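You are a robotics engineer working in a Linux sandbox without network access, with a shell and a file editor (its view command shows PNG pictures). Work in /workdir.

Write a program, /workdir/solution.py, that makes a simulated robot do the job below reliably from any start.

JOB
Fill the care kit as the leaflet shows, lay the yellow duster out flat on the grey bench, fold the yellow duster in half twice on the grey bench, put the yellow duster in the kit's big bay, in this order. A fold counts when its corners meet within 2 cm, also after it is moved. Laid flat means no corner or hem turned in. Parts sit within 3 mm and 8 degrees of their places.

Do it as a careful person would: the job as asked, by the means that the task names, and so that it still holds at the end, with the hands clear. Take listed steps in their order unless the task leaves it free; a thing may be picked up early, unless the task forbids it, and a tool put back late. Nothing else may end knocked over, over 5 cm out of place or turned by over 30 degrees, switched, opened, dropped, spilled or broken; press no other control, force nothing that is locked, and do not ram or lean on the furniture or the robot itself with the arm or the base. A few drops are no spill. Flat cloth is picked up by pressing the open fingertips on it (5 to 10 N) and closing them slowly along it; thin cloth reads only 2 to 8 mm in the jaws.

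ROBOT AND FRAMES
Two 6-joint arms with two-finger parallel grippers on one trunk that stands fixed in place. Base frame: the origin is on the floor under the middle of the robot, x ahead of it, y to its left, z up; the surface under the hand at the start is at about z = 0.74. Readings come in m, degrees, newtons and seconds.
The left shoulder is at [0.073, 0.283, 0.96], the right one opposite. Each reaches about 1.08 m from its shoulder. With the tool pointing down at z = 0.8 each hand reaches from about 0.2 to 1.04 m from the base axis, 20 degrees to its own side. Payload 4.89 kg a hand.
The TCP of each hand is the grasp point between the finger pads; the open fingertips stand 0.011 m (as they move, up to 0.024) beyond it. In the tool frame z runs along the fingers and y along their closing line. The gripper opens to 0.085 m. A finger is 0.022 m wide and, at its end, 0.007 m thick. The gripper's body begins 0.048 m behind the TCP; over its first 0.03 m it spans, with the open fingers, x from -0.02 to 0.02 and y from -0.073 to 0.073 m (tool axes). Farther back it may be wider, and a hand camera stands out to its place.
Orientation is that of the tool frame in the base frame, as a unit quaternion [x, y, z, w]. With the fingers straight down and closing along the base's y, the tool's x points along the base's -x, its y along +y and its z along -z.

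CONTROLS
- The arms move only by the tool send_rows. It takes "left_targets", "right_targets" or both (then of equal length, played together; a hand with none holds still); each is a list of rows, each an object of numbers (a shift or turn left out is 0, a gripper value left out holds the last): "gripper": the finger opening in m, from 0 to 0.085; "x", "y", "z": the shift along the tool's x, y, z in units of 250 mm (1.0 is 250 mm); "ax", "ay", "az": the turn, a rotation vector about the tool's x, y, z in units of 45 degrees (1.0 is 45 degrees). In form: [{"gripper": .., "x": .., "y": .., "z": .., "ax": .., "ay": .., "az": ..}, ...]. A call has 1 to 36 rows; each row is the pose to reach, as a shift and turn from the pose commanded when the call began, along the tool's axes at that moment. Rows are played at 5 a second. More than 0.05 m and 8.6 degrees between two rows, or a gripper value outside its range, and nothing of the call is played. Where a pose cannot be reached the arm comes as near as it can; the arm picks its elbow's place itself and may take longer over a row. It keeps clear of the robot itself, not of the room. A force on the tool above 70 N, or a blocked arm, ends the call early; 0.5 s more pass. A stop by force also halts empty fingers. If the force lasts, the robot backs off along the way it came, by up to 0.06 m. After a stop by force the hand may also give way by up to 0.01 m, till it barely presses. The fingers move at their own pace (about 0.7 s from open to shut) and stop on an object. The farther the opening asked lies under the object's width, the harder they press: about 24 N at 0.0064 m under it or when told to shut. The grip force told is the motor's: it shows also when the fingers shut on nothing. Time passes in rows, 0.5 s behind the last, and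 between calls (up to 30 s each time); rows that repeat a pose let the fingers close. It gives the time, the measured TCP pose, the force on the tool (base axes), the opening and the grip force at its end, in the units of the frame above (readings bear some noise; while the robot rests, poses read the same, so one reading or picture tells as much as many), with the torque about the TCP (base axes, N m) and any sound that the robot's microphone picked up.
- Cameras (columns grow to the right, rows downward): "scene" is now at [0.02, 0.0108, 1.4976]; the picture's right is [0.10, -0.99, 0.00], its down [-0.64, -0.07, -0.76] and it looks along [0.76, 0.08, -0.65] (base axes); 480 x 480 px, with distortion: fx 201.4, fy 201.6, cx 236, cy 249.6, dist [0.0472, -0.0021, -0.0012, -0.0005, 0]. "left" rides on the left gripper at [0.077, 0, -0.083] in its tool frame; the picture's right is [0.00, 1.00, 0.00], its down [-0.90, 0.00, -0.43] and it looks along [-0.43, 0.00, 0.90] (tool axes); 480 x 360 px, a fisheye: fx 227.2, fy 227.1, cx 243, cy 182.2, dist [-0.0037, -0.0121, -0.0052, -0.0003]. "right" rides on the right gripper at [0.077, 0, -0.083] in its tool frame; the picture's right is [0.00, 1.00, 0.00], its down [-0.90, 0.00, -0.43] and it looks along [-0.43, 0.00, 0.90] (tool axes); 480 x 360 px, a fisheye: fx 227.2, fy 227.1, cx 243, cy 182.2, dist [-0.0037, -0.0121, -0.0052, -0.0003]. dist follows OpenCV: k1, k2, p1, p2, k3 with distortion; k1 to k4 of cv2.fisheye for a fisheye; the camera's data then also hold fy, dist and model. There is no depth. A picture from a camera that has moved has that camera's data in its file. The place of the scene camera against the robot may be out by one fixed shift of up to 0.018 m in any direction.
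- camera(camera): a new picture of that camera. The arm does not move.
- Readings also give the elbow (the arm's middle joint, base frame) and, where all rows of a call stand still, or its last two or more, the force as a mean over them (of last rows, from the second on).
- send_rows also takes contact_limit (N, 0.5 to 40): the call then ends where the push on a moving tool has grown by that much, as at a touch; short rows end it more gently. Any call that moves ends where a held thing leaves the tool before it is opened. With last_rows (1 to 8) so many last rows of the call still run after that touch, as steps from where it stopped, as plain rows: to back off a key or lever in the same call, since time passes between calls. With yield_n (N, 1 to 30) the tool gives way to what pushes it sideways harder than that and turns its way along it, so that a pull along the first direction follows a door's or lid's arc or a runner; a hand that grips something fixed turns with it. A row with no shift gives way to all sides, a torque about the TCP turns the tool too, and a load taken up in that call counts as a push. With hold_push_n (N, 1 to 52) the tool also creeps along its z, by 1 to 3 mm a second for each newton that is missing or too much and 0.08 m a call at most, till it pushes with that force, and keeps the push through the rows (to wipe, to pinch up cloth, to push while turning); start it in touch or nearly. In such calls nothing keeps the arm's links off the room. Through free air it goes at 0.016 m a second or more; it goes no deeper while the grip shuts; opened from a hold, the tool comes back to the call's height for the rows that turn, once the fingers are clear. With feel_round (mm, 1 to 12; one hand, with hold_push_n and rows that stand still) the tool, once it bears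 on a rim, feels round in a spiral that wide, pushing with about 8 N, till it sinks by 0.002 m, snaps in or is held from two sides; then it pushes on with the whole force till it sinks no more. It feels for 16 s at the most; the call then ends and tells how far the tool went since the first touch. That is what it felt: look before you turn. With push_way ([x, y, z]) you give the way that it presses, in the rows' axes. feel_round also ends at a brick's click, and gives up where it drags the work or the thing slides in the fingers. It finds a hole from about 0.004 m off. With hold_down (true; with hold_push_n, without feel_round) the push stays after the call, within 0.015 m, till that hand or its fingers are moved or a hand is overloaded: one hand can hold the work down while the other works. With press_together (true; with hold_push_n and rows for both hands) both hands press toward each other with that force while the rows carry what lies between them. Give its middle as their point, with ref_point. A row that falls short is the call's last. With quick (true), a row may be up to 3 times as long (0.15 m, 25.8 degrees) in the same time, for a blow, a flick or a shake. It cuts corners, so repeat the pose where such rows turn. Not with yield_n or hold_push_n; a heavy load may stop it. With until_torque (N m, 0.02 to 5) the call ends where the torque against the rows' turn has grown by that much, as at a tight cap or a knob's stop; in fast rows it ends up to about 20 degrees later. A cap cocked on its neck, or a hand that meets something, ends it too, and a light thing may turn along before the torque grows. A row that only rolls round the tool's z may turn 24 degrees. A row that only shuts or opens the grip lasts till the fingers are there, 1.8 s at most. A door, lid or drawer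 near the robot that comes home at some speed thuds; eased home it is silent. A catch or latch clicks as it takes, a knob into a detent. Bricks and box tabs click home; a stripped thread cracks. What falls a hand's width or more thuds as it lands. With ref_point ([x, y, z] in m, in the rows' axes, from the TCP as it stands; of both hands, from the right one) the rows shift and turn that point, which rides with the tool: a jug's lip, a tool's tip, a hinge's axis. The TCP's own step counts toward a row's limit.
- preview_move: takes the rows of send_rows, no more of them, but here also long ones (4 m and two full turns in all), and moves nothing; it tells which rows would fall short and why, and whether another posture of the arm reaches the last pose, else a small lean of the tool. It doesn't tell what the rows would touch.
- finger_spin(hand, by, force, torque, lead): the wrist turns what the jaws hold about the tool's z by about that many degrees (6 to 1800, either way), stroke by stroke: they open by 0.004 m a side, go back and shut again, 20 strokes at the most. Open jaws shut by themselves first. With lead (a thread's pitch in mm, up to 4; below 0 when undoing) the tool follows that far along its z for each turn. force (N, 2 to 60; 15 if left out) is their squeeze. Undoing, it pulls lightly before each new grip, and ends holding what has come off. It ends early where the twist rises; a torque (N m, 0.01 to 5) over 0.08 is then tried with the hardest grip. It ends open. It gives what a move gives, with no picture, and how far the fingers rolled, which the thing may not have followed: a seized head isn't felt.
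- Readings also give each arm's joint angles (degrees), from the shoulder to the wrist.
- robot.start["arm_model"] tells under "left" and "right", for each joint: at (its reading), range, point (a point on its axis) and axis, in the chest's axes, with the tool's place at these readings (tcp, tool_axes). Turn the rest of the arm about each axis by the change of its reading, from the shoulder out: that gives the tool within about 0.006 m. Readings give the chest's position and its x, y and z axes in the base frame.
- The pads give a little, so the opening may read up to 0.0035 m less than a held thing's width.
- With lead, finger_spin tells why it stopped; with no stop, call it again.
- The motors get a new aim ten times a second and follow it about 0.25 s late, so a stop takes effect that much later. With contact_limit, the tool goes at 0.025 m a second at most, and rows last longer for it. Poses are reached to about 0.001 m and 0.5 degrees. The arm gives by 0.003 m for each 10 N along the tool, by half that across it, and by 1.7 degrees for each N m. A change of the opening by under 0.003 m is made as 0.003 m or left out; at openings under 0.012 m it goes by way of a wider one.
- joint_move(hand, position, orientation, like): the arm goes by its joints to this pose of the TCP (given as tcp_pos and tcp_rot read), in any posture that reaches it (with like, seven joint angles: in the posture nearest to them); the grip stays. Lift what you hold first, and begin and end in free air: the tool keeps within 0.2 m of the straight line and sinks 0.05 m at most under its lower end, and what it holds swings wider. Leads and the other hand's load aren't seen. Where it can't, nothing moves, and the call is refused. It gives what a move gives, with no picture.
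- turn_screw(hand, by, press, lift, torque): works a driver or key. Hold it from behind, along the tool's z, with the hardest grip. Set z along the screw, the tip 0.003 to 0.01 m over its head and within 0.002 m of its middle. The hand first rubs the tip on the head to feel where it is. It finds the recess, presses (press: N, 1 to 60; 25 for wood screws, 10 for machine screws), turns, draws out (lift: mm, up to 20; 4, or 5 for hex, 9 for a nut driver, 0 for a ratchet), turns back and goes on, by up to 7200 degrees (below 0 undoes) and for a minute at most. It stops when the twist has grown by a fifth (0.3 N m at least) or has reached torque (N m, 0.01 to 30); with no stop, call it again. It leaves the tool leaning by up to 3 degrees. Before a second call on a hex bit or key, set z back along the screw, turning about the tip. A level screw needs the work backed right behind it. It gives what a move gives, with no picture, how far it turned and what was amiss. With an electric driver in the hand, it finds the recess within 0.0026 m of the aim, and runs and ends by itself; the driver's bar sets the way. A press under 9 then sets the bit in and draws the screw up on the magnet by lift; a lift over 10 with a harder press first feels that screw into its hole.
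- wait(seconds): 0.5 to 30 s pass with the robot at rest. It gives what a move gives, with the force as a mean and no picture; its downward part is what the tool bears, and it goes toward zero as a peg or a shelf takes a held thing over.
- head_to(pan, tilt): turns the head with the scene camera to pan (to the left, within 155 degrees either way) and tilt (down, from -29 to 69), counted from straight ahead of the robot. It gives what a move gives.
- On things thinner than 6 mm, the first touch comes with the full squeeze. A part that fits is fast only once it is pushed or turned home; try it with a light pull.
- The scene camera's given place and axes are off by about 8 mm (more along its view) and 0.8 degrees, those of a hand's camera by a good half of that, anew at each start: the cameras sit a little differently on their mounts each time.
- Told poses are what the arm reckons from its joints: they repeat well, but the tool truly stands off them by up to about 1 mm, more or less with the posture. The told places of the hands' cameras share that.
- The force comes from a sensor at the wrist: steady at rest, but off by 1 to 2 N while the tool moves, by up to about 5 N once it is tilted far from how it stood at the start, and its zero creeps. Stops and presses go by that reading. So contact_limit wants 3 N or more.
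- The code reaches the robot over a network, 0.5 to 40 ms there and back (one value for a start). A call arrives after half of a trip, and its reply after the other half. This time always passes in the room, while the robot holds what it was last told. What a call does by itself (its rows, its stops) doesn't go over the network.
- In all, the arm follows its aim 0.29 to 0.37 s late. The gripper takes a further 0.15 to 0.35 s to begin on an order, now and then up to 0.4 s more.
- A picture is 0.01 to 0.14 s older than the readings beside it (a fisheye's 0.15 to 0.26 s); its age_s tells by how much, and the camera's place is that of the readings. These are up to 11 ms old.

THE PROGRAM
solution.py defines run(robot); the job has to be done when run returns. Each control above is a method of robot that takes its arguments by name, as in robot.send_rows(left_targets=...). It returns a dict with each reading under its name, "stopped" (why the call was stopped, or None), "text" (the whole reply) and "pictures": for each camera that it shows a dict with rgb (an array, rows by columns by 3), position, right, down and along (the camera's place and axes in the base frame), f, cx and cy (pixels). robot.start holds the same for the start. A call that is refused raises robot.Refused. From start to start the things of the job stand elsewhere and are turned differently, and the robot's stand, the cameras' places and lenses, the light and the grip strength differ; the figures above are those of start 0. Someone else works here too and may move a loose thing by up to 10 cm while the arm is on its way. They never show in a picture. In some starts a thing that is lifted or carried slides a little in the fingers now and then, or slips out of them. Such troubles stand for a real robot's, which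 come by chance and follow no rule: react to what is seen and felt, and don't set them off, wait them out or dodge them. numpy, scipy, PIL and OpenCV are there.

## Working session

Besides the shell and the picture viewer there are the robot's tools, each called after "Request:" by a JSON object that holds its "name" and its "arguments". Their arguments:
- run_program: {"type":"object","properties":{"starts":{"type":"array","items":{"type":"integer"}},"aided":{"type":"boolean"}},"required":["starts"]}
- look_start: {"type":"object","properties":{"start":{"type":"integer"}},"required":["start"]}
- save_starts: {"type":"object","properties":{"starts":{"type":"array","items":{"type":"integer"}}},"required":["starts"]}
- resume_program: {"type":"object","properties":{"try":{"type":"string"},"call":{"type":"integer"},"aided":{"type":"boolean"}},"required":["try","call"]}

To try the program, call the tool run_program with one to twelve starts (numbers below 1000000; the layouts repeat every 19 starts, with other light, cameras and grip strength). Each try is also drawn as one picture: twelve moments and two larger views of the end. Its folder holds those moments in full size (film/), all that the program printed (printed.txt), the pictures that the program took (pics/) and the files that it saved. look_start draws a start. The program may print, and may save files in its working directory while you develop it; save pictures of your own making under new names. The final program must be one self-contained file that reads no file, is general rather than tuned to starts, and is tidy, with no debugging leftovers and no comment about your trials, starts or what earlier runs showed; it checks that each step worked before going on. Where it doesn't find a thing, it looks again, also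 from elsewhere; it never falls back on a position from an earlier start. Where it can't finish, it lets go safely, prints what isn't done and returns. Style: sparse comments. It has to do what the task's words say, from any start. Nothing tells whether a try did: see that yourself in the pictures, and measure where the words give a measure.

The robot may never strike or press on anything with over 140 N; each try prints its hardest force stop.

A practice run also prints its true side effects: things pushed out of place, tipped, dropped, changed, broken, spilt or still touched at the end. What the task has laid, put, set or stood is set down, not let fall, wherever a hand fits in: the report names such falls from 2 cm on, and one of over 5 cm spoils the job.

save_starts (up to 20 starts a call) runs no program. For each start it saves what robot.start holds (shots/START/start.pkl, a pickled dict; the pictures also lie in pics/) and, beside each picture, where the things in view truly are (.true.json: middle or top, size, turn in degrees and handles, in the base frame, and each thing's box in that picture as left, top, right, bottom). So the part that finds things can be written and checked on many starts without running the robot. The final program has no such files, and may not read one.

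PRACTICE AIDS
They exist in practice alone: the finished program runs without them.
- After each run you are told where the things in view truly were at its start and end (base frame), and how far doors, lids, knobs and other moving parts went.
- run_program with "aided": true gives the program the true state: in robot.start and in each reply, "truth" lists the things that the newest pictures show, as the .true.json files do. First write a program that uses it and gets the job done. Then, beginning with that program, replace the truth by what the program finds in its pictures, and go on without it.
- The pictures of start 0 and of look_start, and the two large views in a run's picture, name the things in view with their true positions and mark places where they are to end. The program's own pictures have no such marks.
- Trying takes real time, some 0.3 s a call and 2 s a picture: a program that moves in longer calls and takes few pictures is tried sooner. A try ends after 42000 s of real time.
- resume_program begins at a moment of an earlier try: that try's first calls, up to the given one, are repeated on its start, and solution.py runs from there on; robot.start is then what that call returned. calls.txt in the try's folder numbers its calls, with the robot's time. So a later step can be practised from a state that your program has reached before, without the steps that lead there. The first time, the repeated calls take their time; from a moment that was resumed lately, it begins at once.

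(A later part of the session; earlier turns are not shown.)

```bash
cd /workdir; cat src/c2_duster.py
```

```text
# ---------------------------------------------------------------- spreading, folding and stowing the duster

def pose(arm, tip, yaw, lean=0, side=0):
    """The hand's pose with its shut fingertips at this place, leaning toward that side as far as its reach allows."""
    R = arm.leaning(tip + TIP * UP, turn(toward(side + 90), lean) @ down(yaw), 0.022)
    return tip - TIP * R[:, 2], R


def scooping(arm, tip, opening, dip, way=90):
    """The hand's pose and opening with its near fingertip at this place, lower than the far one by the angle dip."""
    R = turn(toward(way), -dip) @ down(way - 90 - 90 * arm.sign)
    return tip - fingertip(opening) * R[:, 2] + arm.sign * opening / 2 * R[:, 1], R, opening


class Duster:
    def __init__(self, scene):
        self.scene, self.rig = scene, scene.rig
        self.arms = self.rig.arms
        self.front = self.y = None
        self.last, self.missed, self.loose, self.drags = np.zeros(3), [], 0, 0

    def begin(self):
        scene = self.scene
        self.front, self.y = scene.front, scene.tray.p[1] - 0.305
        scene.duster = np.zeros((0, 3))
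        scene.update()

    def pack(self, kit):
        for _ in range(4):
            try:
                self.begin()
                self.turn_round(self.fold_again(self.fold(self.spread())))
                kit.inspect()
                self.scene.update()
                return self.stow()
            except Trouble as trouble:
                print("duster:", trouble)
                self.let_go()
        raise Trouble("the duster is not folded and in its bay")

    def lookout(self):
        return {arm: (*pose(arm, at([self.front + 0.17, self.y + arm.sign * 0.145], 1.02), -90 * arm.sign), OPEN)
                for arm in self.arms}

    def bare(self, grid):
        """Where nothing but the duster is yellow."""
        tray = self.scene.tray
        parts = (tray.outside(grid.xy) < 0.003) & (tray.local(grid.xy)[..., 0] > BAY[1, 0] + 0.008)
        return (grid.xy[..., 0] > self.front + 0.001) & ~parts & ~self.scene.leaflet.screens(grid.xy)

    def outline(self, views, right, left, z):
        grid = Grid([self.front - 0.02, self.y - right], [self.front + 0.55, self.y + left], 0.001)
        return Outline(views, grid, self.bare(grid), z, self.scene.tray)

    def look(self, z=BENCH + 0.002):
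        def raised(arm, height, aside):
            p = at(arm.p + [0, aside * arm.sign, 0], max(arm.p[2], height))
            return p, arm.leaning(p, arm.R, 0.012)

        self.rig.move({arm: [raised(arm, 0.88, 0.01), raised(arm, 0.97, 0.05), goal]
                       for arm, goal in self.lookout().items()}, rest=3)
        return self.outline([self.rig.look(arm) for arm in self.arms], 0.38, 0.44, z)

    def seek(self):
        """Looks for it all over the bench."""
        views = []
        for y in 0.35, 0, -0.35, -0.6:
            place = at([self.front + 0.17, self.y + y], 0)
            views += self.scene.views(self.scene.nearest(place), [(place, yaw, 0.3) for yaw in (-70, 70)])
        try:
            return self.outline(views, 0.7, 0.62, BENCH + 0.008)
        except Trouble:
            raise Lost("the duster is nowhere to be seen") from None

    def standing(self, arm, place, yaw, opening):
        """The pose with open fingertips just above this place; for reach it leans only about the closing line."""
        for pitch in sorted(range(-30, 31, 3), key=abs):
            R = down(yaw, pitch)
            p = at(place, self.scene.level(place) + 0.009 + 0.011 * abs(R[2, 0])) - fingertip(opening) * R[:, 2]
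            if arm.reaches(p - 0.03 * R[:, 2], R, 0.008):
                break
        return p, R

    def abreast(self, middle, z, apart, way, yaws, *lean):
        """Both hands' poses about this middle; way is the heading from the right one to the left one."""
        return {arm: pose(arm, at(middle, z) + arm.sign * apart / 2 * toward(way), way + yaws[arm], *lean)
                for arm in self.arms}

    def approach(self, spots, opening):
        """The way from where the hands are down to these poses."""
        def above(arm, height, aside):
            p = spots[arm][0] + [0, aside * arm.sign, height]
            return p, arm.leaning(p, spots[arm][1], 0.012), opening

        return [{arm: (arm.p, arm.R) for arm in spots}, {arm: above(arm, 0.16, 0.07) for arm in spots},
                {arm: above(arm, 0.1, 0) for arm in spots}, spots]

    def clearance(self, spots, route, opening=PINCH):
        """The least room on the way to these poses and along the route; below 0 if the hands cannot go there."""
        if any(self.scene.headroom(p, R, opening) < 0.002 or p[0] < self.front + 0.012 or
               any(norm(p - miss) < 0.015 for miss in self.missed) for p, R in spots.values()):
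            return -1
        least, route = 0.03, self.approach(spots, opening) + route
        for k, (start, goal) in enumerate(zip(route, route[1:])):
            ways = {arm: arm.between(start[arm], goal[arm]) for arm in goal}
            angle = max(angle for angle, _ in ways.values())
            count = max(angle / 20, *(norm(goal[arm][0] - start[arm][0]) / 0.04 for arm in goal))
            for s in np.linspace(0, 1, 2 + int(count))[1:]:
                poses = {arm: way(s) for arm, (_, way) in ways.items()}
                if k > 2 and angle > 150 or not all(arm.reaches(*poses[arm], 0.003) for arm in poses):
                    return -1
                least = min(least, self.rig.gap(poses) - 0.018,
                            *(self.scene.room(arm, *poses[arm], opening)[0] - 0.002 for arm in poses))
                if least < 0:
                    return least
        return least

    def follow(self, route, speed=0.15, rest=0):
        self.rig.move({arm: [step[arm] for step in route] for arm in route[0]}, speed, rest)

    def descend(self, spots, opening):
        self.follow(self.approach(spots, opening)[1:-1], 0.2, 1)
        self.follow([spots], 0.06, 1)

    def press(self, arms, opening):
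        """Bears on the cloth with some ten newtons."""
        self.rig.play({arm: [(arm.p, arm.R, opening)] * 12 for arm in arms}, hold_push_n=8)
        self.rig.move({arm: [(arm.p - UP * np.clip(0.0003 * (10 - arm.force[2]), 0, 0.002),)] for arm in arms})

    def gather(self, spots):
        """Presses the open fingertips on the cloth and shuts them."""
        self.descend(spots, PINCH)
        grips = [PINCH] * 9 + [0.034, 0.024, 0.014, 0, 0, 0]
        self.rig.play({arm: [(arm.p, arm.R, grip) for grip in grips] for arm in spots}, hold_push_n=7)
        self.lift(spots)

    def lift(self, spots):
        self.rig.move({arm: [(arm.p + 0.012 * UP, None, 0)] for arm in spots}, 0.05, 1)
        empty = [spots[arm][0] for arm in spots if arm.width < 0.0012]
        self.missed = self.missed + empty if empty else []
        if empty:
            raise Trouble("the fingers did not get hold of it")

    def release(self, sweep=None):
        arms = [arm for arm in self.arms if arm.grip == 0]
        self.rig.move({arm: [(None, None, 0.04)] for arm in arms}, rest=1)
        if sweep:
            self.follow(sweep, 0.05)
        self.rise(arms)

    def slip_off(self, route):
        """Opens the jaws while going on, so that the finger on the top layer does not push that back."""
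        steps = (0, 0.012), (1 / 3, 0.024), (2 / 3, 0.036), (1, 0.036), (1, 0.036)
        self.rig.play({arm: [(arm.p + s * (p - arm.p), R, grip) for s, grip in steps] for arm, (p, R) in route[0].items()})
        self.follow(route[1:], 0.05)
        self.rise(self.arms)

    def rise(self, arms, height=0.04):
        self.rig.move({arm: [(arm.p + height * UP, arm.leaning(arm.p + height * UP, arm.R, 0.008))] for arm in arms}, 0.1)

    def let_go(self):
        """Frees the hands; if it still hangs from one, that one lays it on the bench."""
        self.rig.settle(*self.arms)
        holders = [arm for arm in self.arms if arm.grip == 0 and arm.width > 0.001 and arm.p[2] > BENCH + 0.07]
        holder = max(holders, key=lambda arm: arm.width, default=None)
        for arm in self.arms:
            if arm.grip == 0 and arm is not holder:
                self.rig.go(arm, grip=PINCH, rest=1)
        if holder:
            other = self.rig.other(holder)
            p = at(other.p + [0, 0.1 * other.sign, 0], max(other.p[2], 0.95))
            self.rig.go(other, p, other.leaning(p, other.R, 0.012))
            self.scene.park(other)
            self.trail(self.trail_route(holder, holder.p, holder.yaw()))
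        for arm in self.arms:
            if arm.p[2] < BENCH + 0.06:
                self.rise([arm], 0.06)

    def spread(self):
        """Lifts it and drags it out over the bench, until it lies flat."""
        best = stalled = 0
        for _ in range(14):
            try:
                outline = self.look()
            except Trouble as trouble:
                print("duster:", trouble)
                outline, stalled = self.seek(), 2
            if outline.is_flat(np.interp(self.drags, [3, 9], [0, 0.005])):
                return outline
            self.drags += outline.area > 0.92
            stalled = stalled + 1 if stalled > 1 or outline.area < min(best + 0.04, 0.6) else 0
            best = max(best, outline.area)
            try:
                plan = stalled < 2 and self.choose_drag(outline)
                self.last = np.zeros(3)
                if plan:
                    self.drag_out(*plan)
                else:
                    best = stalled = 0
                    self.unfurl(outline)
            except Trouble as trouble:
                print("duster:", trouble)
                self.let_go()
        raise Trouble("it does not come to lie flat")

    def trail_route(self, arm, place, yaw):
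        """Straight up, and then down aslant across the bench."""
        near, far = (at([self.front + x, self.y + arm.sign * y], z) for x, y, z in ((0.05, -0.15, 1.16), (0.27, 0.1, 0.765)))
        return [{arm: pose(arm, tip, yaw)} for tip in (
            at(place, max(place[2], 0.86)), at(place, 1.16) + 0.3 * at(near - place, 0), near,
            0.2 * near + 0.8 * far - 0.03 * UP, far, at(far, BENCH + 0.008))]

    def trail(self, route):
        self.follow(route[:3], 0.15, 4)
        self.follow(route[3:], 0.12, 1)
        self.release()

    def unfurl(self, outline):
        """Hangs it from one hand, and lays it out again."""
        for arm in sorted(self.arms, key=lambda arm: -arm.sign * (outline.middle[1] - self.y / 2)):
            self.scene.park(self.rig.other(arm))
            self.scene.travel(arm, *self.lookout()[arm])
            for (place, way), side in itertools.product(outline.singles(), (90, -90)):
                spots = {arm: self.standing(arm, place, heading(way) + side, PINCH)}
                route = self.trail_route(arm, place, heading(way) + side)
                if self.clearance(spots, route) > 0:
                    self.gather(spots)
                    return self.trail(route)
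        self.missed = []
        raise Trouble("no hand finds a place to take it by")

    def drag_route(self, apart, yaws, away):
        """It hangs, trails over the bench, and comes down with the held hem pointing ahead, so that this lies out."""
        y = self.y - max(apart / 2 - 0.138, 0)
        steps, end, lean = (([(0.06, 1.11), (-0.025, 1.11), (-0.025, 0.855), (0.1, 0.8)], 0.273, -40) if away else
                            ([(0.3, 1.075), (0.355, 1.028), (0.305, 0.985), (0.165, 0.845)], 0.084, 40))
        steps += [(end + 0.007 * np.sign(lean), 0.765, lean), (end, 0.749, lean), (end, 0.745)]
        return [self.abreast([self.front + x, y], z, apart, 90, yaws, *rest) for x, z, *rest in steps]

    def choose_drag(self, outline):
        for places, inward, hem in outline.pairs(self.last)[:12]:
            plans = []
            for (p, q), *turns in itertools.product((places, places[::-1]), (-180, 0), (0, -180)):
                way, apart, yaws = heading(p - q), norm(p - q), dict(zip(self.arms, turns))
                away = not hem or inward @ toward(way - 90) < 0
                spots = {arm: self.standing(arm, place, way + yaws[arm], PINCH) for arm, place in zip(self.arms, (p, q))}
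                lifted = [self.abreast((p + q) / 2, z, apart, way, yaws) for z in (0.82, 0.92)]
                if abs(wrap(way - 90)) < 125:
                    room = self.clearance(spots, lifted + self.drag_route(apart, yaws, away))
                    plans.append((min(room, 0.01) + 0.004 * away * (room > 0) - 1e-5 * abs(wrap(way - 90)), room,
                                  spots, lifted, apart, yaws, away))
            best = max(plans, key=lambda plan: plan[0])
            if best[1] > 0:
                return best[2:]
        return None

    def drag_out(self, spots, lifted, apart, yaws, away):
        self.gather(spots)
        self.follow([*lifted, self.drag_route(apart, yaws, away)[0]], rest=3)
        self.rig.move({arm: [(arm.p + [0, arm.sign * (0.44 - apart) / 2, 0],)] for arm in self.arms}, contact_limit=3)
        self.rig.settle(*self.arms)
        apart = max(norm(self.arms[0].p - self.arms[1].p) - 0.008, apart + 0.002)
        self.rig.move({arm: [(None, None, 0)] for arm in self.arms})
        if min(arm.width for arm in self.arms) < 0.001:
            raise Trouble("it slipped out of the fingers")
        route = self.drag_route(apart, yaws, away)
        self.follow(route[:2], 0.13, 4)
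        self.follow(route[2:-2], 0.13, 1)
        self.follow(route[-2:], 0.05)
        self.last = toward(0 if away else 180)
        self.smooth(self.last)

    def smooth(self, way):
        """Opens the fingertips pressed on the pleats that they made, and strokes the corners outward."""
        steps = [(0, 0, 0)] * 6 + [(grip / 2, 0, grip) for grip in np.arange(0.012, 0.045, 0.004)]
        steps += [(0.022 + 0.015 * s, 0.0035 * s, PINCH) for s in np.linspace(0, 1.2, 7).clip(0, 1)]
        self.rig.play({arm: [(arm.p + ahead * way + [0, aside * arm.sign, 0], arm.R, grip) for ahead, aside, grip in steps]
                       for arm in self.arms}, hold_push_n=4)
        self.rise(self.arms)

    def fold(self, outline):
        """Lifts it by the middles of two hems, so that it hangs in half, and lays it down sideways."""
        a, b, c, d = outline.corners()
        near, far = (outline.points[np.argmin(norm(outline.points - middle))] for middle in ((a + b) / 2, (c + d) / 2))
        along = unit(far - near)
        places = near + 0.014 * along, far - 0.014 * along
        apart, plans = norm(far - near) - 0.028, []
        for y in sorted(self.y + np.linspace(-0.09, 0.09, 7), key=abs):
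            side = 1 if y > self.y - 0.02 else -1
            for (p, q), *turns in itertools.product((places, places[::-1]), (0, 180), (0, 180)):
                way, yaws = heading(p - q), dict(zip(self.arms, turns))
                swung = 180 * (abs(way) > 90)
                spots = {arm: self.standing(arm, place, way + yaws[arm], PINCH) for arm, place in zip(self.arms, (p, q))}
                route = [self.abreast((p + q) / 2, z, apart, way, yaws) for z in (0.8, 0.925)]
                route += [self.abreast([self.front + 0.175, y + side * s], z, apart, swung, yaws, lean, 90 * side)
                          for s, z, lean in LAYING]
                plans.append((self.clearance(spots, route), spots, route, side))
            room, spots, route, side = max(plans, key=lambda plan: plan[0])
            if room > 0.008:
                break
        if room < 0:
            raise Trouble("the hands have no room for the first fold")
        self.gather(spots)
        self.follow(route[:4], 0.12, 3)
        self.follow(route[4:-1], 0.1)
        self.release(route[-1:])
        self.loose = -side
        outline = self.look(BENCH + 0.004)
        self.check(outline, SIDE)
        return outline

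    def check(self, outline, length, tolerance=0.014):
        if not outline.whole or abs(outline.sides() - 0.004 - [SIDE / 2, length] * 2).max() > tolerance:
            raise Trouble("its corners do not meet")

    def scoop(self, outline, layers):
        """Draws its near edge out over the bench's, where the near fingers lift all layers into the jaws."""
        a, b = outline.corners()[:2]
        apart, way = norm(a - b) - 0.032, heading(a - b)
        middle = at((a + b) / 2 - 0.016 * toward(way - 90), BENCH + 0.009)
        spots = {arm: scooping(arm, middle + arm.sign * apart / 2 * toward(way), 0.056, 0, way)[:2] for arm in self.arms}
        if self.clearance(spots, []) < 0:
            raise Trouble("the hands have no room at its near edge")
        self.descend(spots, 0.056)
        edge = at([self.front - TRIM, middle[1]], BENCH)

        def step(ahead, high, opening, dip):
            return {arm: scooping(arm, edge + [ahead, arm.sign * apart / 2, high], opening, dip) for arm in self.arms}

        def play(table):
            steps = [step(*row) for a, b in zip(table, table[1:]) for row in np.linspace(a, b, 5)[1:]]
            self.rig.play({arm: [step[arm] for step in steps] for arm in self.arms})

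        for more in 0, 0.004, 0.008:
            table = SCOOP - np.outer([1, 1, 1, 0.5, 0, 0, 0, 0, 0, 0], [more, 0, 0, 0])
            self.press(self.arms, 0.056)
            self.follow([{arm: (at(p, arm.p[2]), R) for arm, (p, R, _) in step(*table[0]).items()}], 0.04)
            self.follow([step(*table[0])], 0.05)
            play(table)
            self.lift(spots)
            if self.holds(layers):
                return edge, apart, OVERHANG + more + FLANGE
            self.follow([step(*table[-1])], 0.05)
            play(table[[9, 8, 7, 5]])
            self.follow([step(*table[0])], 0.05)
        raise Trouble("the fingers do not get all its layers")

    def holds(self, layers):
        return min(arm.width for arm in self.arms) > 0.0008 + layers * LAYER

    def carry(self, middle, apart, steps, way=90):
        """The route of both hands with a scooped edge; the steps are (ahead of this middle, height, lean)."""
        yaws = dict(zip(self.arms, (-180, 0)))
        return [self.abreast(middle + ahead * toward(way - 90), z, apart, way, yaws, lean) for ahead, z, lean in steps]

    def margin(self):
        """How far the loose corners stand out beside the hand, judged by the hems just ahead of it."""
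        arm = self.rig.left if self.loose > 0 else self.rig.right
        view = self.rig.look(arm)
        aside, ahead = np.meshgrid(np.arange(-0.004, 0.024, 0.0005), np.linspace(0.03, 0.04, 7))
        points = at(arm.tcp, BENCH + 0.003) + np.dstack([ahead, arm.sign * aside, 0 * ahead])
        hem = np.median(np.where(view.sample(view.cloth(), points) > 0.5, aside, aside.min()).max(1))
        return 1.4 * hem - 0.0055

    def fold_again(self, outline):
        """Takes the near end over to the far one; the hands lean there, since a sharp bend would leave it standing."""
        edge, apart, bite = self.scoop(outline, 2)
        length, margin = outline.sides()[1::2].mean() - bite + FLANGE, self.margin()
        self.rig.move({arm: [(arm.p - [0.02, 0, 0],)] for arm in self.arms}, 0.04, 2)
        self.follow(self.carry(edge, apart, [(0.033, 0.8, 0), (0.123, 0.855, 0)]), 0.08, 2)
        grid = Grid(edge + [length - 0.097, -0.13, 0], edge + [length + 0.02, 0.13, 0], 0.001)
        views = [self.rig.look(arm) for arm in self.arms]
        _, _, c, d = Outline(views, grid, self.bare(grid), BENCH + 0.003, self.scene.tray).corners()
        if abs(norm(d - c) - SIDE / 2) > 0.02:
            raise Trouble("its far end does not lie flat")
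        middle = (c + d) / 2 + self.loose * ((norm(d - c) - apart) / 2 - margin) * unit(d - c)
        for lean in 25, 18, 10, 0:
            steps = [(-0.033, 0.8), (-0.004, 0.773), (-0.001, 0.765), (0.02, 0.767), (0.041, 0.771)]
            route = self.carry(middle, apart, [(ahead - bite, z, lean) for ahead, z in steps], heading(d - c))
            if min(self.scene.room(arm, *route[-1][arm], 0.036)[0] for arm in self.arms) > 0.008:
                break
        self.follow(route[:3], 0.06, 1)
        self.slip_off(route[3:])
        outline = self.look(BENCH + 0.007)
        self.check(outline, SIDE / 2)
        return outline

    def turn_round(self, outline):
        """Presses on its middle and swings it round, so that the open edge comes to the front."""
        a, b, c, d = outline.quad
        arm, yaw = self.rig.left, heading(a + d - b - c)
        self.scene.park(self.rig.right)
        spots = {arm: self.standing(arm, outline.middle, yaw, 0.075)}
        if self.clearance(spots, [], 0.075) < 0:
            raise Trouble("the hand has no room to turn it")
        self.descend(spots, 0.075)
        self.press([arm], 0.075)
        place = at([self.front + 0.12, np.clip(0, self.y - 0.07, self.y + 0.06)], arm.p[2])
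        self.rig.move({arm: [(place,), (place, down(0)), (place, down(-90))]}, 0.05, 1)
        self.rig.play({arm: [(place + k * 0.008 * UP, arm.R, arm.grip) for k in range(1, 7)]})
        self.rise([arm], 0.1)

    def stow(self):
        """Takes it by its open edge, and lays it into the bay from the far side."""
        tray = self.scene.tray
        outline = self.look(BENCH + 0.007)
        self.check(outline, SIDE / 2)
        edge, apart, bite = self.scoop(outline, 4)
        self.follow(self.carry(edge, apart, [(0.045, 0.82, 0), (0.12, 0.92, 0)]), 0.08)
        for lean in -25, -20, -15, -10, 0:
            route = self.carry(tray.place((BAY[0, 0], 0), 0), apart, [
                (0.12, 0.92, 0), (0.18, 0.905, 0), (0.176, 0.9 - bite, 0), (0.075 + bite, 0.82, lean / 2),
                (0.036 + bite, 0.782, lean), (0.026 + bite, 0.769, lean), (0.005 + bite, 0.774, lean),
                (0.015, 0.787, lean)], heading(tray.R[:, 1]))
            if all(arm.reaches(*route[-1][arm], least=0.16) for arm in self.arms):
                break
        self.follow(route[:2], 0.1, 2)
        self.follow(route[2:6], 0.06, 1)
        self.slip_off(route[6:])
        self.follow([route[0]])
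        self.scene.park(self.rig.right)
        views = self.scene.views(self.rig.left, [(tray.place((-0.02, 0), 0), 0, 0.25)])
        outline = self.outline(views, 0, 0.5, FLOOR + 0.007)
        self.check(outline, SIDE / 2, 0.028)
        corners = tray.local(outline.quad)
        if (corners < BAY[0] - 0.004).any() or (corners > BAY[1] + 0.004).any():
            raise Trouble("it does not lie inside the bay")
```

```bash
cd /workdir; cat src/a_base.py src/d_run.py
```

```text
"""Fills the care kit, then spreads the duster, folds it twice and lays it in the big bay."""
import functools
import itertools

import cv2
import numpy as np
from scipy.ndimage import gaussian_filter1d, minimum_filter1d
from scipy.spatial.transform import Rotation

BENCH = 0.74
UP = np.array([0.0, 0.0, 1.0])
OPEN = 0.085
CORNERS = np.array(list(itertools.product((-1, 1), repeat=3)))


class Trouble(Exception):
    """A step did not go as planned."""


class Lost(Exception):
    """A thing of the job cannot be found any more."""


# ---------------------------------------------------------------- geometry

def unit(v):
    v = np.asarray(v, float)
    return v / (np.linalg.norm(v, axis=-1, keepdims=True) + 1e-12)


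def norm(v):
    return np.linalg.norm(v, axis=-1)


def at(xy, z):
    return np.array([xy[0], xy[1], z], float)


def heading(v):
    return float(np.degrees(np.arctan2(v[1], v[0])))


def toward(degrees):
    return np.array([np.cos(np.radians(degrees)), np.sin(np.radians(degrees)), 0.0])


def wrap(degrees, period=360):
    return (degrees + period / 2) % period - period / 2


def turn(axis, degrees):
    return Rotation.from_rotvec(unit(axis) * np.radians(degrees)).as_matrix()


def aligning(a, b):
    """The least turn that takes direction a to b."""
    return turn(np.cross(a, b), heading([a @ b, norm(np.cross(a, b))]))


def rotvec(R):
    return Rotation.from_matrix(R).as_rotvec()


def down(yaw=0.0, pitch=0.0):
    """Tool pointing down; at yaw 0 it closes along y, and pitch tips the fingers away from the camera."""
    return turn(UP, yaw) @ turn([0, 1, 0], 180 - pitch)


def fingertip(opening):
    """How far the fingertips stand beyond the TCP."""
    return 0.0571 * np.sqrt(1 - ((opening / 2 - 0.0048) / 0.0571) ** 2) - 0.0322


@functools.lru_cache(64)
def hand_boxes(opening):
    """Boxes (middles, half sizes) that fill the gripper, in the tool frame."""
    half, tip = opening / 2, fingertip(opening)
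    finger = [(0.011, half, half + 0.0075, tip - 0.038, tip),
              (0.011, half, half + 0.015, tip - 0.045, tip - 0.018),
              (0.02, half - 0.004, half + 0.031, tip - 0.075, tip - 0.04),
              (0.02, 0, 0.05 + 0.55 * half, -0.11, -0.062)]
    boxes = [([-x, a, near], [x, b, far]) for x, *ys, near, far in finger for a, b in (ys, (-ys[1], -ys[0]))]
    boxes += [([-0.032, -0.04, -0.1], [0.032, 0.04, -0.07]), ([-0.045, -0.045, -0.3], [0.045, 0.045, -0.1]),
              ([0.03, -0.025, -0.125], [0.1, 0.025, -0.07]), ([-0.055, -0.03, -0.125], [-0.03, 0.03, -0.077])]
    low, high = np.array(boxes).transpose(1, 0, 2)
    return (low + high) / 2, (high - low) / 2


# ---------------------------------------------------------------- cameras

# From shade to glare: the logarithms of brightness, red over green and green over blue, against the bench's grey.
COLOURS = {
    "cream": [(0.25, 0.08, 0.2), (0.55, 0.04, 0.13), (0.8, -0.03, 0.03), (1.15, -0.06, -0.02)],
    "white": [(0.4, 0.05, 0.06), (0.7, -0.06, -0.06), (1.1, -0.1, -0.07)],
    "orange": [(-0.9, 0.66, 0.75), (-0.2, 0.5, 1.15), (0.15, 0.33, 1.02), (0.5, 0.12, 0.62), (0.7, 0.07, 0.5)],
    "brown": [(-1.3, 0.34, 0.28), (-0.6, 0.58, 0.44), (0.15, 0.34, 0.38)],
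    "black": [(-1.7, 0.07, 0.03), (-0.8, 0.12, 0.05), (-0.35, 0.12, 0.05)],
    "tan": [(-0.7, 0.35, 0.33), (-0.1, 0.27, 0.4), (0.3, 0.18, 0.33), (0.6, 0.07, 0.21), (0.8, 0.07, 0.21)],
    "steel": [(-0.5, 0.04, 0.08), (0.35, 0.04, 0.09)],
    "bristle": [(-1.4, 0.1, 0.07), (-0.5, 0.17, 0.13), (0.15, 0.12, 0.13)],
    "green": [(-0.9, -0.6, 0.42), (-0.1, -0.86, 0.42), (0.3, -0.5, 0.23), (0.7, -0.2, 0.06)],
    "olive": [(-0.9, 0.06, 0.2), (0.05, 0.03, 0.19)],
    "red": [(-0.9, 1, 0.17), (-0.3, 1.25, 0.2), (0.15, 0.68, 0.11), (0.55, 0.27, 0)],
    "amber": [(-0.8, 0.66, 0.5), (-0.3, 0.6, 0.9), (0.1, 0.38, 0.85), (0.45, 0.17, 0.33)],
    "grey": [(-0.9, 0, 0), (0.3, 0, 0)],
}
TINT = np.float32([[1 / 3, 1, 0], [1 / 3, -1, 1], [1 / 3, 0, -1]])


def pick(image, uv):
    """The image's values at these pixels; 0 outside it."""
    flat = np.asarray(uv, np.float32).reshape(-1, 2)
    padded = np.resize(flat, (len(flat) // 1024 + 1, 1024, 2)) if len(flat) else np.zeros((1, 1, 2), np.float32)
    values = cv2.remap(image, padded, None, cv2.INTER_LINEAR).reshape(-1, *image.shape[2:])
    return values[:len(flat)].reshape(np.shape(uv)[:-1] + image.shape[2:])


class View:
    """A picture of a hand's fisheye camera; mount is a correction of the camera's place, in its own axes."""

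    def __init__(self, picture, hand, mount):
        self.rgb = np.asarray(picture["rgb"])
        u, _, v = np.linalg.svd(np.array([picture["right"], picture["down"], picture["along"]], float).T)
        self.told = np.array(picture["position"], float), u @ v
        self.focal = np.array([picture["f"], picture["fy"]])
        self.middle = np.array([picture["cx"], picture["cy"]])
        self.k = np.array(picture["dist"], float)
        self.hand = hand
        self.remount(mount)
        self.clear = self.unhidden()
        grey = self.grey()
        self.colour, self.ceiling = np.float32(self.rgb / grey), np.log(255 / grey + 0.12)
        self.tint = np.log(self.colour + 0.12) @ TINT
        self.matches = {}

    def unhidden(self):
        """1 where the picture shows the room, 0 on the gripper and at the rim."""
        p, R, opening = self.hand
        clear = np.zeros(self.rgb.shape[:2], np.uint8)
        cv2.circle(clear, tuple(self.middle.astype(int).tolist()), int(self.focal[0]), 1, -1)
        for middle, size in list(zip(*hand_boxes(opening)))[:-3]:
            box = p + (middle + CORNERS * (size + 0.002)) @ R.T
            cv2.fillConvexPoly(clear, cv2.convexHull(self.project(box).astype(np.int32)), 0)
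        clear[[0, -1]] = clear[:, [0, -1]] = 0
        return cv2.erode(clear, np.ones((3, 3))).astype(np.float32)

    def grey(self):
        """The bench's colour in this picture."""
        pixels = cv2.blur(np.float32(self.rgb), (5, 5))[self.clear > 0][::7]
        pixels = pixels[(pixels.max(1) > 35) & (pixels.max(1) < 190)] + 1
        grey = np.ones(3)
        for tolerance in (0.25, 0.15, 0.1):
            tint = pixels / grey
            spread = np.ptp(tint, axis=1) / tint.max(1)
            grey = np.median(pixels[spread <= max(tolerance, np.percentile(spread, 5))], 0)
        return grey

    def match(self, name):
        """Near 1 where the picture has this colour, or what overexposure leaves of it."""
        if name not in self.matches:
            scale = np.float32([0.16, 0.05, 0.06]) + np.float32([0, 0.1, 0.12]) * np.abs(COLOURS[name]).max(0)
            keys = np.minimum(COLOURS[name] @ np.linalg.inv(TINT), self.ceiling) @ TINT
            keys, tint = np.float32(keys / scale), np.float32(self.tint / scale)
            far = np.inf
            for a, b in zip(keys, keys[1:]):
                share = np.clip((tint - a) @ (b - a) / ((b - a) @ (b - a) + 1e-6), 0, 1)
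                far = np.minimum(far, ((tint - a - share[..., None] * (b - a)) ** 2).sum(-1))
            self.matches[name] = np.exp(-0.5 * far)
        return self.matches[name]

    def yellow(self):
        """From 0 to 1 as a pixel goes from the bench's, the wood's or a part's colour to the duster's."""
        _, red, yellow = np.moveaxis(cv2.GaussianBlur(self.tint, (0, 0), 0.7), -1, 0)
        return np.clip((yellow - 2 * red - 0.12) / 0.2, 0, 1) * (red > -0.25)

    def cloth(self):
        """Like yellow, but with all that is too overexposed to show its colour."""
        glare = cv2.GaussianBlur(np.float32(self.rgb[..., :2].min(-1)), (0, 0), 0.7)
        return np.maximum(self.yellow(), np.clip((glare - 228) / 20, 0, 1))

    def remount(self, mount):
        p, R = self.told
        self.p = p + R @ mount[:3]
        self.R = R @ Rotation.from_rotvec(mount[3:]).as_matrix()

    def project(self, points):
        q = (np.asarray(points, float) - self.p) @ self.R
        r = norm(q[..., :2]) + 1e-12
        angle = np.minimum(np.arctan2(r, q[..., 2]), 1.5)
        bent = angle * np.polyval([*self.k[::-1], 1], angle ** 2)
        return q[..., :2] * (bent / r)[..., None] * self.focal + self.middle

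    def sample(self, image, points):
        return pick(image, self.project(points))


class Grid:
    """A level raster: rows run along x, columns along y."""

    def __init__(self, low, high, cell):
        self.low, self.cell = np.array(low[:2], float), cell
        self.shape = tuple(np.ceil((np.array(high[:2]) - self.low) / cell).astype(int))
        self.xy = self.low + cell * np.stack(np.indices(self.shape), -1)

    def points(self, z):
        return np.dstack([self.xy, np.full(self.shape, z)])

    def place(self, index):
        return self.low + self.cell * np.asarray(index, float)

    def mosaic(self, views, images, z=BENCH):
        """The images laid on this level, each where its camera is the nearest; and how well a cell is seen."""
        points = self.points(z)
        weights = np.array([(view.sample(view.clear, points) > 0.99) * (0.4 / norm(points - view.p)) ** 8
                            for view in views])
        total = sum(w * view.sample(image, points) for w, view, image in zip(weights, views, images))
        return total / (weights.sum(0) + 1e-9), weights.sum(0)

    def peaks(self, score, count, apart):
        score, found = score.copy(), []
        while len(found) < count and score.max() > 0:
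            found.append(self.place(np.unravel_index(np.argmax(score), score.shape)))
            score[norm(self.xy - found[-1]) < apart] = 0
        return found


# ---------------------------------------------------------------- arms

class Arm:
    def __init__(self, side, start):
        self.side = side
        model = start["arm_model"][side]
        joints = np.array(model["point"])
        normal = np.array(model["axis"][1])
        planar = joints - np.outer(joints @ normal, normal)
        self.base = joints[0] + np.array(start["chest position"])
        self.links = norm(planar[3] - planar[1]), norm(planar[4] - planar[3])
        self.span = sum(self.links)
        along = np.array(model["axis"][6])
        self.wrist = abs((joints[6] - joints[5]) @ model["axis"][5])
        self.offset = (np.array(model["tcp"]) - joints[0]) @ normal
        self.length = abs((np.array(model["tcp"]) - joints[5]) @ along)
        self.sign = np.sign(self.base[1])
        self.parked = at([0.42, 0.38 if self.sign > 0 else -0.68], 1.02), down()
        self.mount = np.zeros(6)
        self.grip = OPEN
        self.read(start)
        self.p, self.R = self.tcp, self.axes

    def read(self, reply):
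        self.tcp = np.array(reply[self.side + "_tcp_pos"], float)
        self.axes = Rotation.from_quat(reply[self.side + "_tcp_rot"]).as_matrix()
        self.force = np.array(reply.get(self.side + "_mean force", reply[self.side + "_contact_force"]), float)
        self.width = float(reply[self.side + "_gripper_width"])

    def wrist_joints(self, p, R):
        """Where the wrist's last and first joint are for this pose, and the normal of the arm's plane."""
        last = p - R[:, 2] * self.length
        d = last - self.base
        normal = toward(heading(d) + 90 - np.degrees(np.arcsin(np.clip(self.offset / norm(d[:2]), -1, 1))))
        return last, last - self.wrist * unit(np.cross(R[:, 2], normal)) - self.offset * normal, normal

    def reaches(self, p, R, spare=0.015, least=0.22):
        _, first, normal = self.wrist_joints(p, R)
        return (least < norm(first - self.base) < self.span - spare and abs(R[:, 2] @ normal) < 0.92
                and abs(self.roll(p, R)) < 168)

    def roll(self, p, R):
        normal = self.wrist_joints(p, R)[2]
        return heading([normal @ R[:, 1], -normal @ R[:, 0]])

    def yaw(self):
        return heading((aligning(self.R[:, 2], -UP) @ self.R)[:, 1]) - 90

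    def between(self, start, goal):
        """The turn that it takes, and the poses on the way; the wrist rolls the way that its range allows."""
        (p, R), (q, S) = start[:2], goal[:2]
        axis = np.cross(R[:, 2], S[:, 2])
        tilt = heading([R[:, 2] @ S[:, 2], norm(axis)])
        spin = heading((S[:, 0] @ turn(axis, tilt) @ R)[:2])
        spin += 360 * round((self.roll(p, R) - self.roll(q, S) - spin) / 360)
        return np.hypot(tilt, spin), lambda s: (p + s * (q - p), turn(axis, s * tilt) @ R @ turn(UP, s * spin))

    def leaning(self, p, R, spare=0.02):
        """R, tipped away from the shoulder as far as it takes to reach p."""
        axis = np.cross(p - self.base, UP)
        for degrees in range(0, 65, 2):
            if norm(self.wrist_joints(p, turn(axis, degrees) @ R)[1] - self.base) < self.span - spare:
                break
        return turn(axis, degrees) @ R

    def balls(self, p, R):
        """Balls (middle, radius) that fill the arm at this pose."""
        last, first, normal = self.wrist_joints(p, R)
        side = np.sign(self.offset) * normal
        upper, fore = self.links
        d = min(norm(first - self.base), self.span)
        ahead = (upper ** 2 - fore ** 2 + d ** 2) / (2 * d)
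        way = unit(first - self.base)
        elbow = self.base + ahead * way + np.sqrt(max(upper ** 2 - ahead ** 2, 0)) * unit(UP - way * way[2])
        knee = first + self.offset * normal
        x, y, z = R.T
        limbs = [(self.base + 0.138 * side, elbow + 0.138 * side, 0.065), (elbow, elbow + 0.16 * side, 0.065),
                 (elbow, first, 0.045), (first - 0.02 * side, knee, 0.042),
                 (knee + 0.02 * unit(knee - last), last, 0.042), (last - 0.02 * z, p - 0.1 * z, 0.042),
                 (p - 0.06 * z - 0.055 * y, p - 0.06 * z + 0.055 * y, 0.02), (p - 0.083 * z + 0.075 * x, p - 0.1 * z, 0.025),
                 (p - 0.06 * z, p + 0.01 * z, 0.018)]
        return (np.concatenate([np.linspace(a, b, 9) for a, b, _ in limbs]),
                np.repeat([radius for *_, radius in limbs], 9))

    def row(self, p, R, grip):
        shift = self.R.T @ (p - self.p) / 0.25
        spin = np.degrees(rotvec(self.R.T @ R)) / 45
        return dict(zip(("x", "y", "z", "ax", "ay", "az", "gripper"), map(float, [*shift, *spin, grip])))


class Rig:
    """Both arms and the cameras, in base coordinates."""

    def __init__(self, robot):
        self.robot = robot
        self.left, self.right = Arm("left", robot.start), Arm("right", robot.start)
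        self.arms = self.left, self.right

    def other(self, arm):
        return self.right if arm is self.left else self.left

    def gap(self, poses):
        """The room between the arms at these poses; an arm left out stays where it is."""
        (a, ra), (b, rb) = (arm.balls(*poses.get(arm, (arm.p, arm.R))[:2]) for arm in self.arms)
        return (norm(a[:, None] - b) - ra[:, None] - rb).min()

    def allows(self, arm, p, R, spare=0.008):
        """Whether the arm can take this pose while the other one is parked."""
        other = self.other(arm)
        return arm.reaches(p, R, spare) and self.gap({arm: (p, R), other: other.parked}) > 0.08

    def play(self, rows, **options):
        """Plays rows of (place, axes, opening) for each arm; tells why they were stopped, if they were."""
        count = len(next(iter(rows.values())))
        for first in range(0, count, 36):
            part = {arm: r[first:first + 36] for arm, r in rows.items()}
            targets = {arm.side + "_targets": [arm.row(*row) for row in r] for arm, r in part.items()}
            reply = self.robot.send_rows(**targets, **options)
            stopped = reply["stopped"]
            for arm in self.arms:
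                arm.read(reply)
            for arm, r in part.items():
                arm.p, arm.R, arm.grip = r[-1]
                astray = norm(arm.tcp - arm.p) > 0.012 or norm(rotvec(arm.R.T @ arm.axes)) > 0.08
                rested = len(r) > 2 and norm(r[-1][0] - r[-3][0]) < 1e-6 and norm(arm.force) < 4
                if stopped or astray or rested or "hold_push_n" in options:
                    arm.p, arm.R = arm.tcp, arm.axes
                if astray and not options:
                    stopped = stopped or "the %s hand fell short" % arm.side
            if stopped:
                return stopped
        return None

    def move(self, routes, speed=0.2, rest=0, **options):
        """Leads each arm through its waypoints (place, axes, opening); what is left out stays as it is."""
        last = {arm: (arm.p, arm.R, arm.grip) for arm in routes}
        rows = {arm: [] for arm in routes}
        for k in range(max(map(len, routes.values()))):
            goal = {}
            for arm, route in routes.items():
                given = (*route[k], None, None)[:3] if k < len(route) else (None,) * 3
                goal[arm] = tuple(old if new is None else new for old, new in zip(last[arm], given))
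            ways = {arm: arm.between(last[arm], goal[arm]) for arm in routes}
            steps = max(max(5 * norm(goal[arm][0] - last[arm][0]) / speed, ways[arm][0] / 8) for arm in routes)
            steps = max(1, int(np.ceil(steps - 1e-6)))
            for arm in routes:
                rows[arm] += [(*ways[arm][1](s), goal[arm][2]) for s in np.arange(1, steps + 1) / steps]
            last = goal
        stopped = self.play({arm: r + r[-1:] * rest for arm, r in rows.items()}, **options)
        if stopped and not options:
            raise Trouble(stopped)
        return stopped

    def go(self, arm, p=None, R=None, grip=None, **options):
        return self.move({arm: [(p, R, grip)]}, **options)

    def settle(self, *arms):
        """Rests, then takes the measured poses as the commanded ones."""
        reply = self.robot.wait(seconds=0.5)
        for arm in self.arms:
            arm.read(reply)
        for arm in arms:
            arm.p, arm.R = arm.tcp, arm.axes

    def look(self, arm):
        reply = self.robot.camera(camera=arm.side)
        return View(reply["pictures"][arm.side], (arm.tcp, arm.axes, arm.width), arm.mount)


# ---------------------------------------------------------------- the job

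def run(robot):
    rig = Rig(robot)
    scene = Scene(rig)
    kit, duster = Kit(scene), Duster(scene)
    steps = [("finding the things", scene.survey), ("filling the kit", kit.fill),
             ("spreading, folding and stowing the duster", lambda: duster.pack(kit)),
             ("checking the kit", kit.fill)]
    for k, (_, step) in enumerate(steps):
        try:
            step()
        except Exception as trouble:
            print("Not done (%r): %s." % (trouble, "; ".join(name for name, _ in steps[k:])))
            break
    endings = [kit.abandon] if kit.held else [duster.let_go]
    if scene.leaflet:
        endings += [functools.partial(scene.park, arm) for arm in rig.arms]
    for ending in endings:
        try:
            ending()
        except Exception as trouble:
            print("While clearing the hands:", trouble)
```

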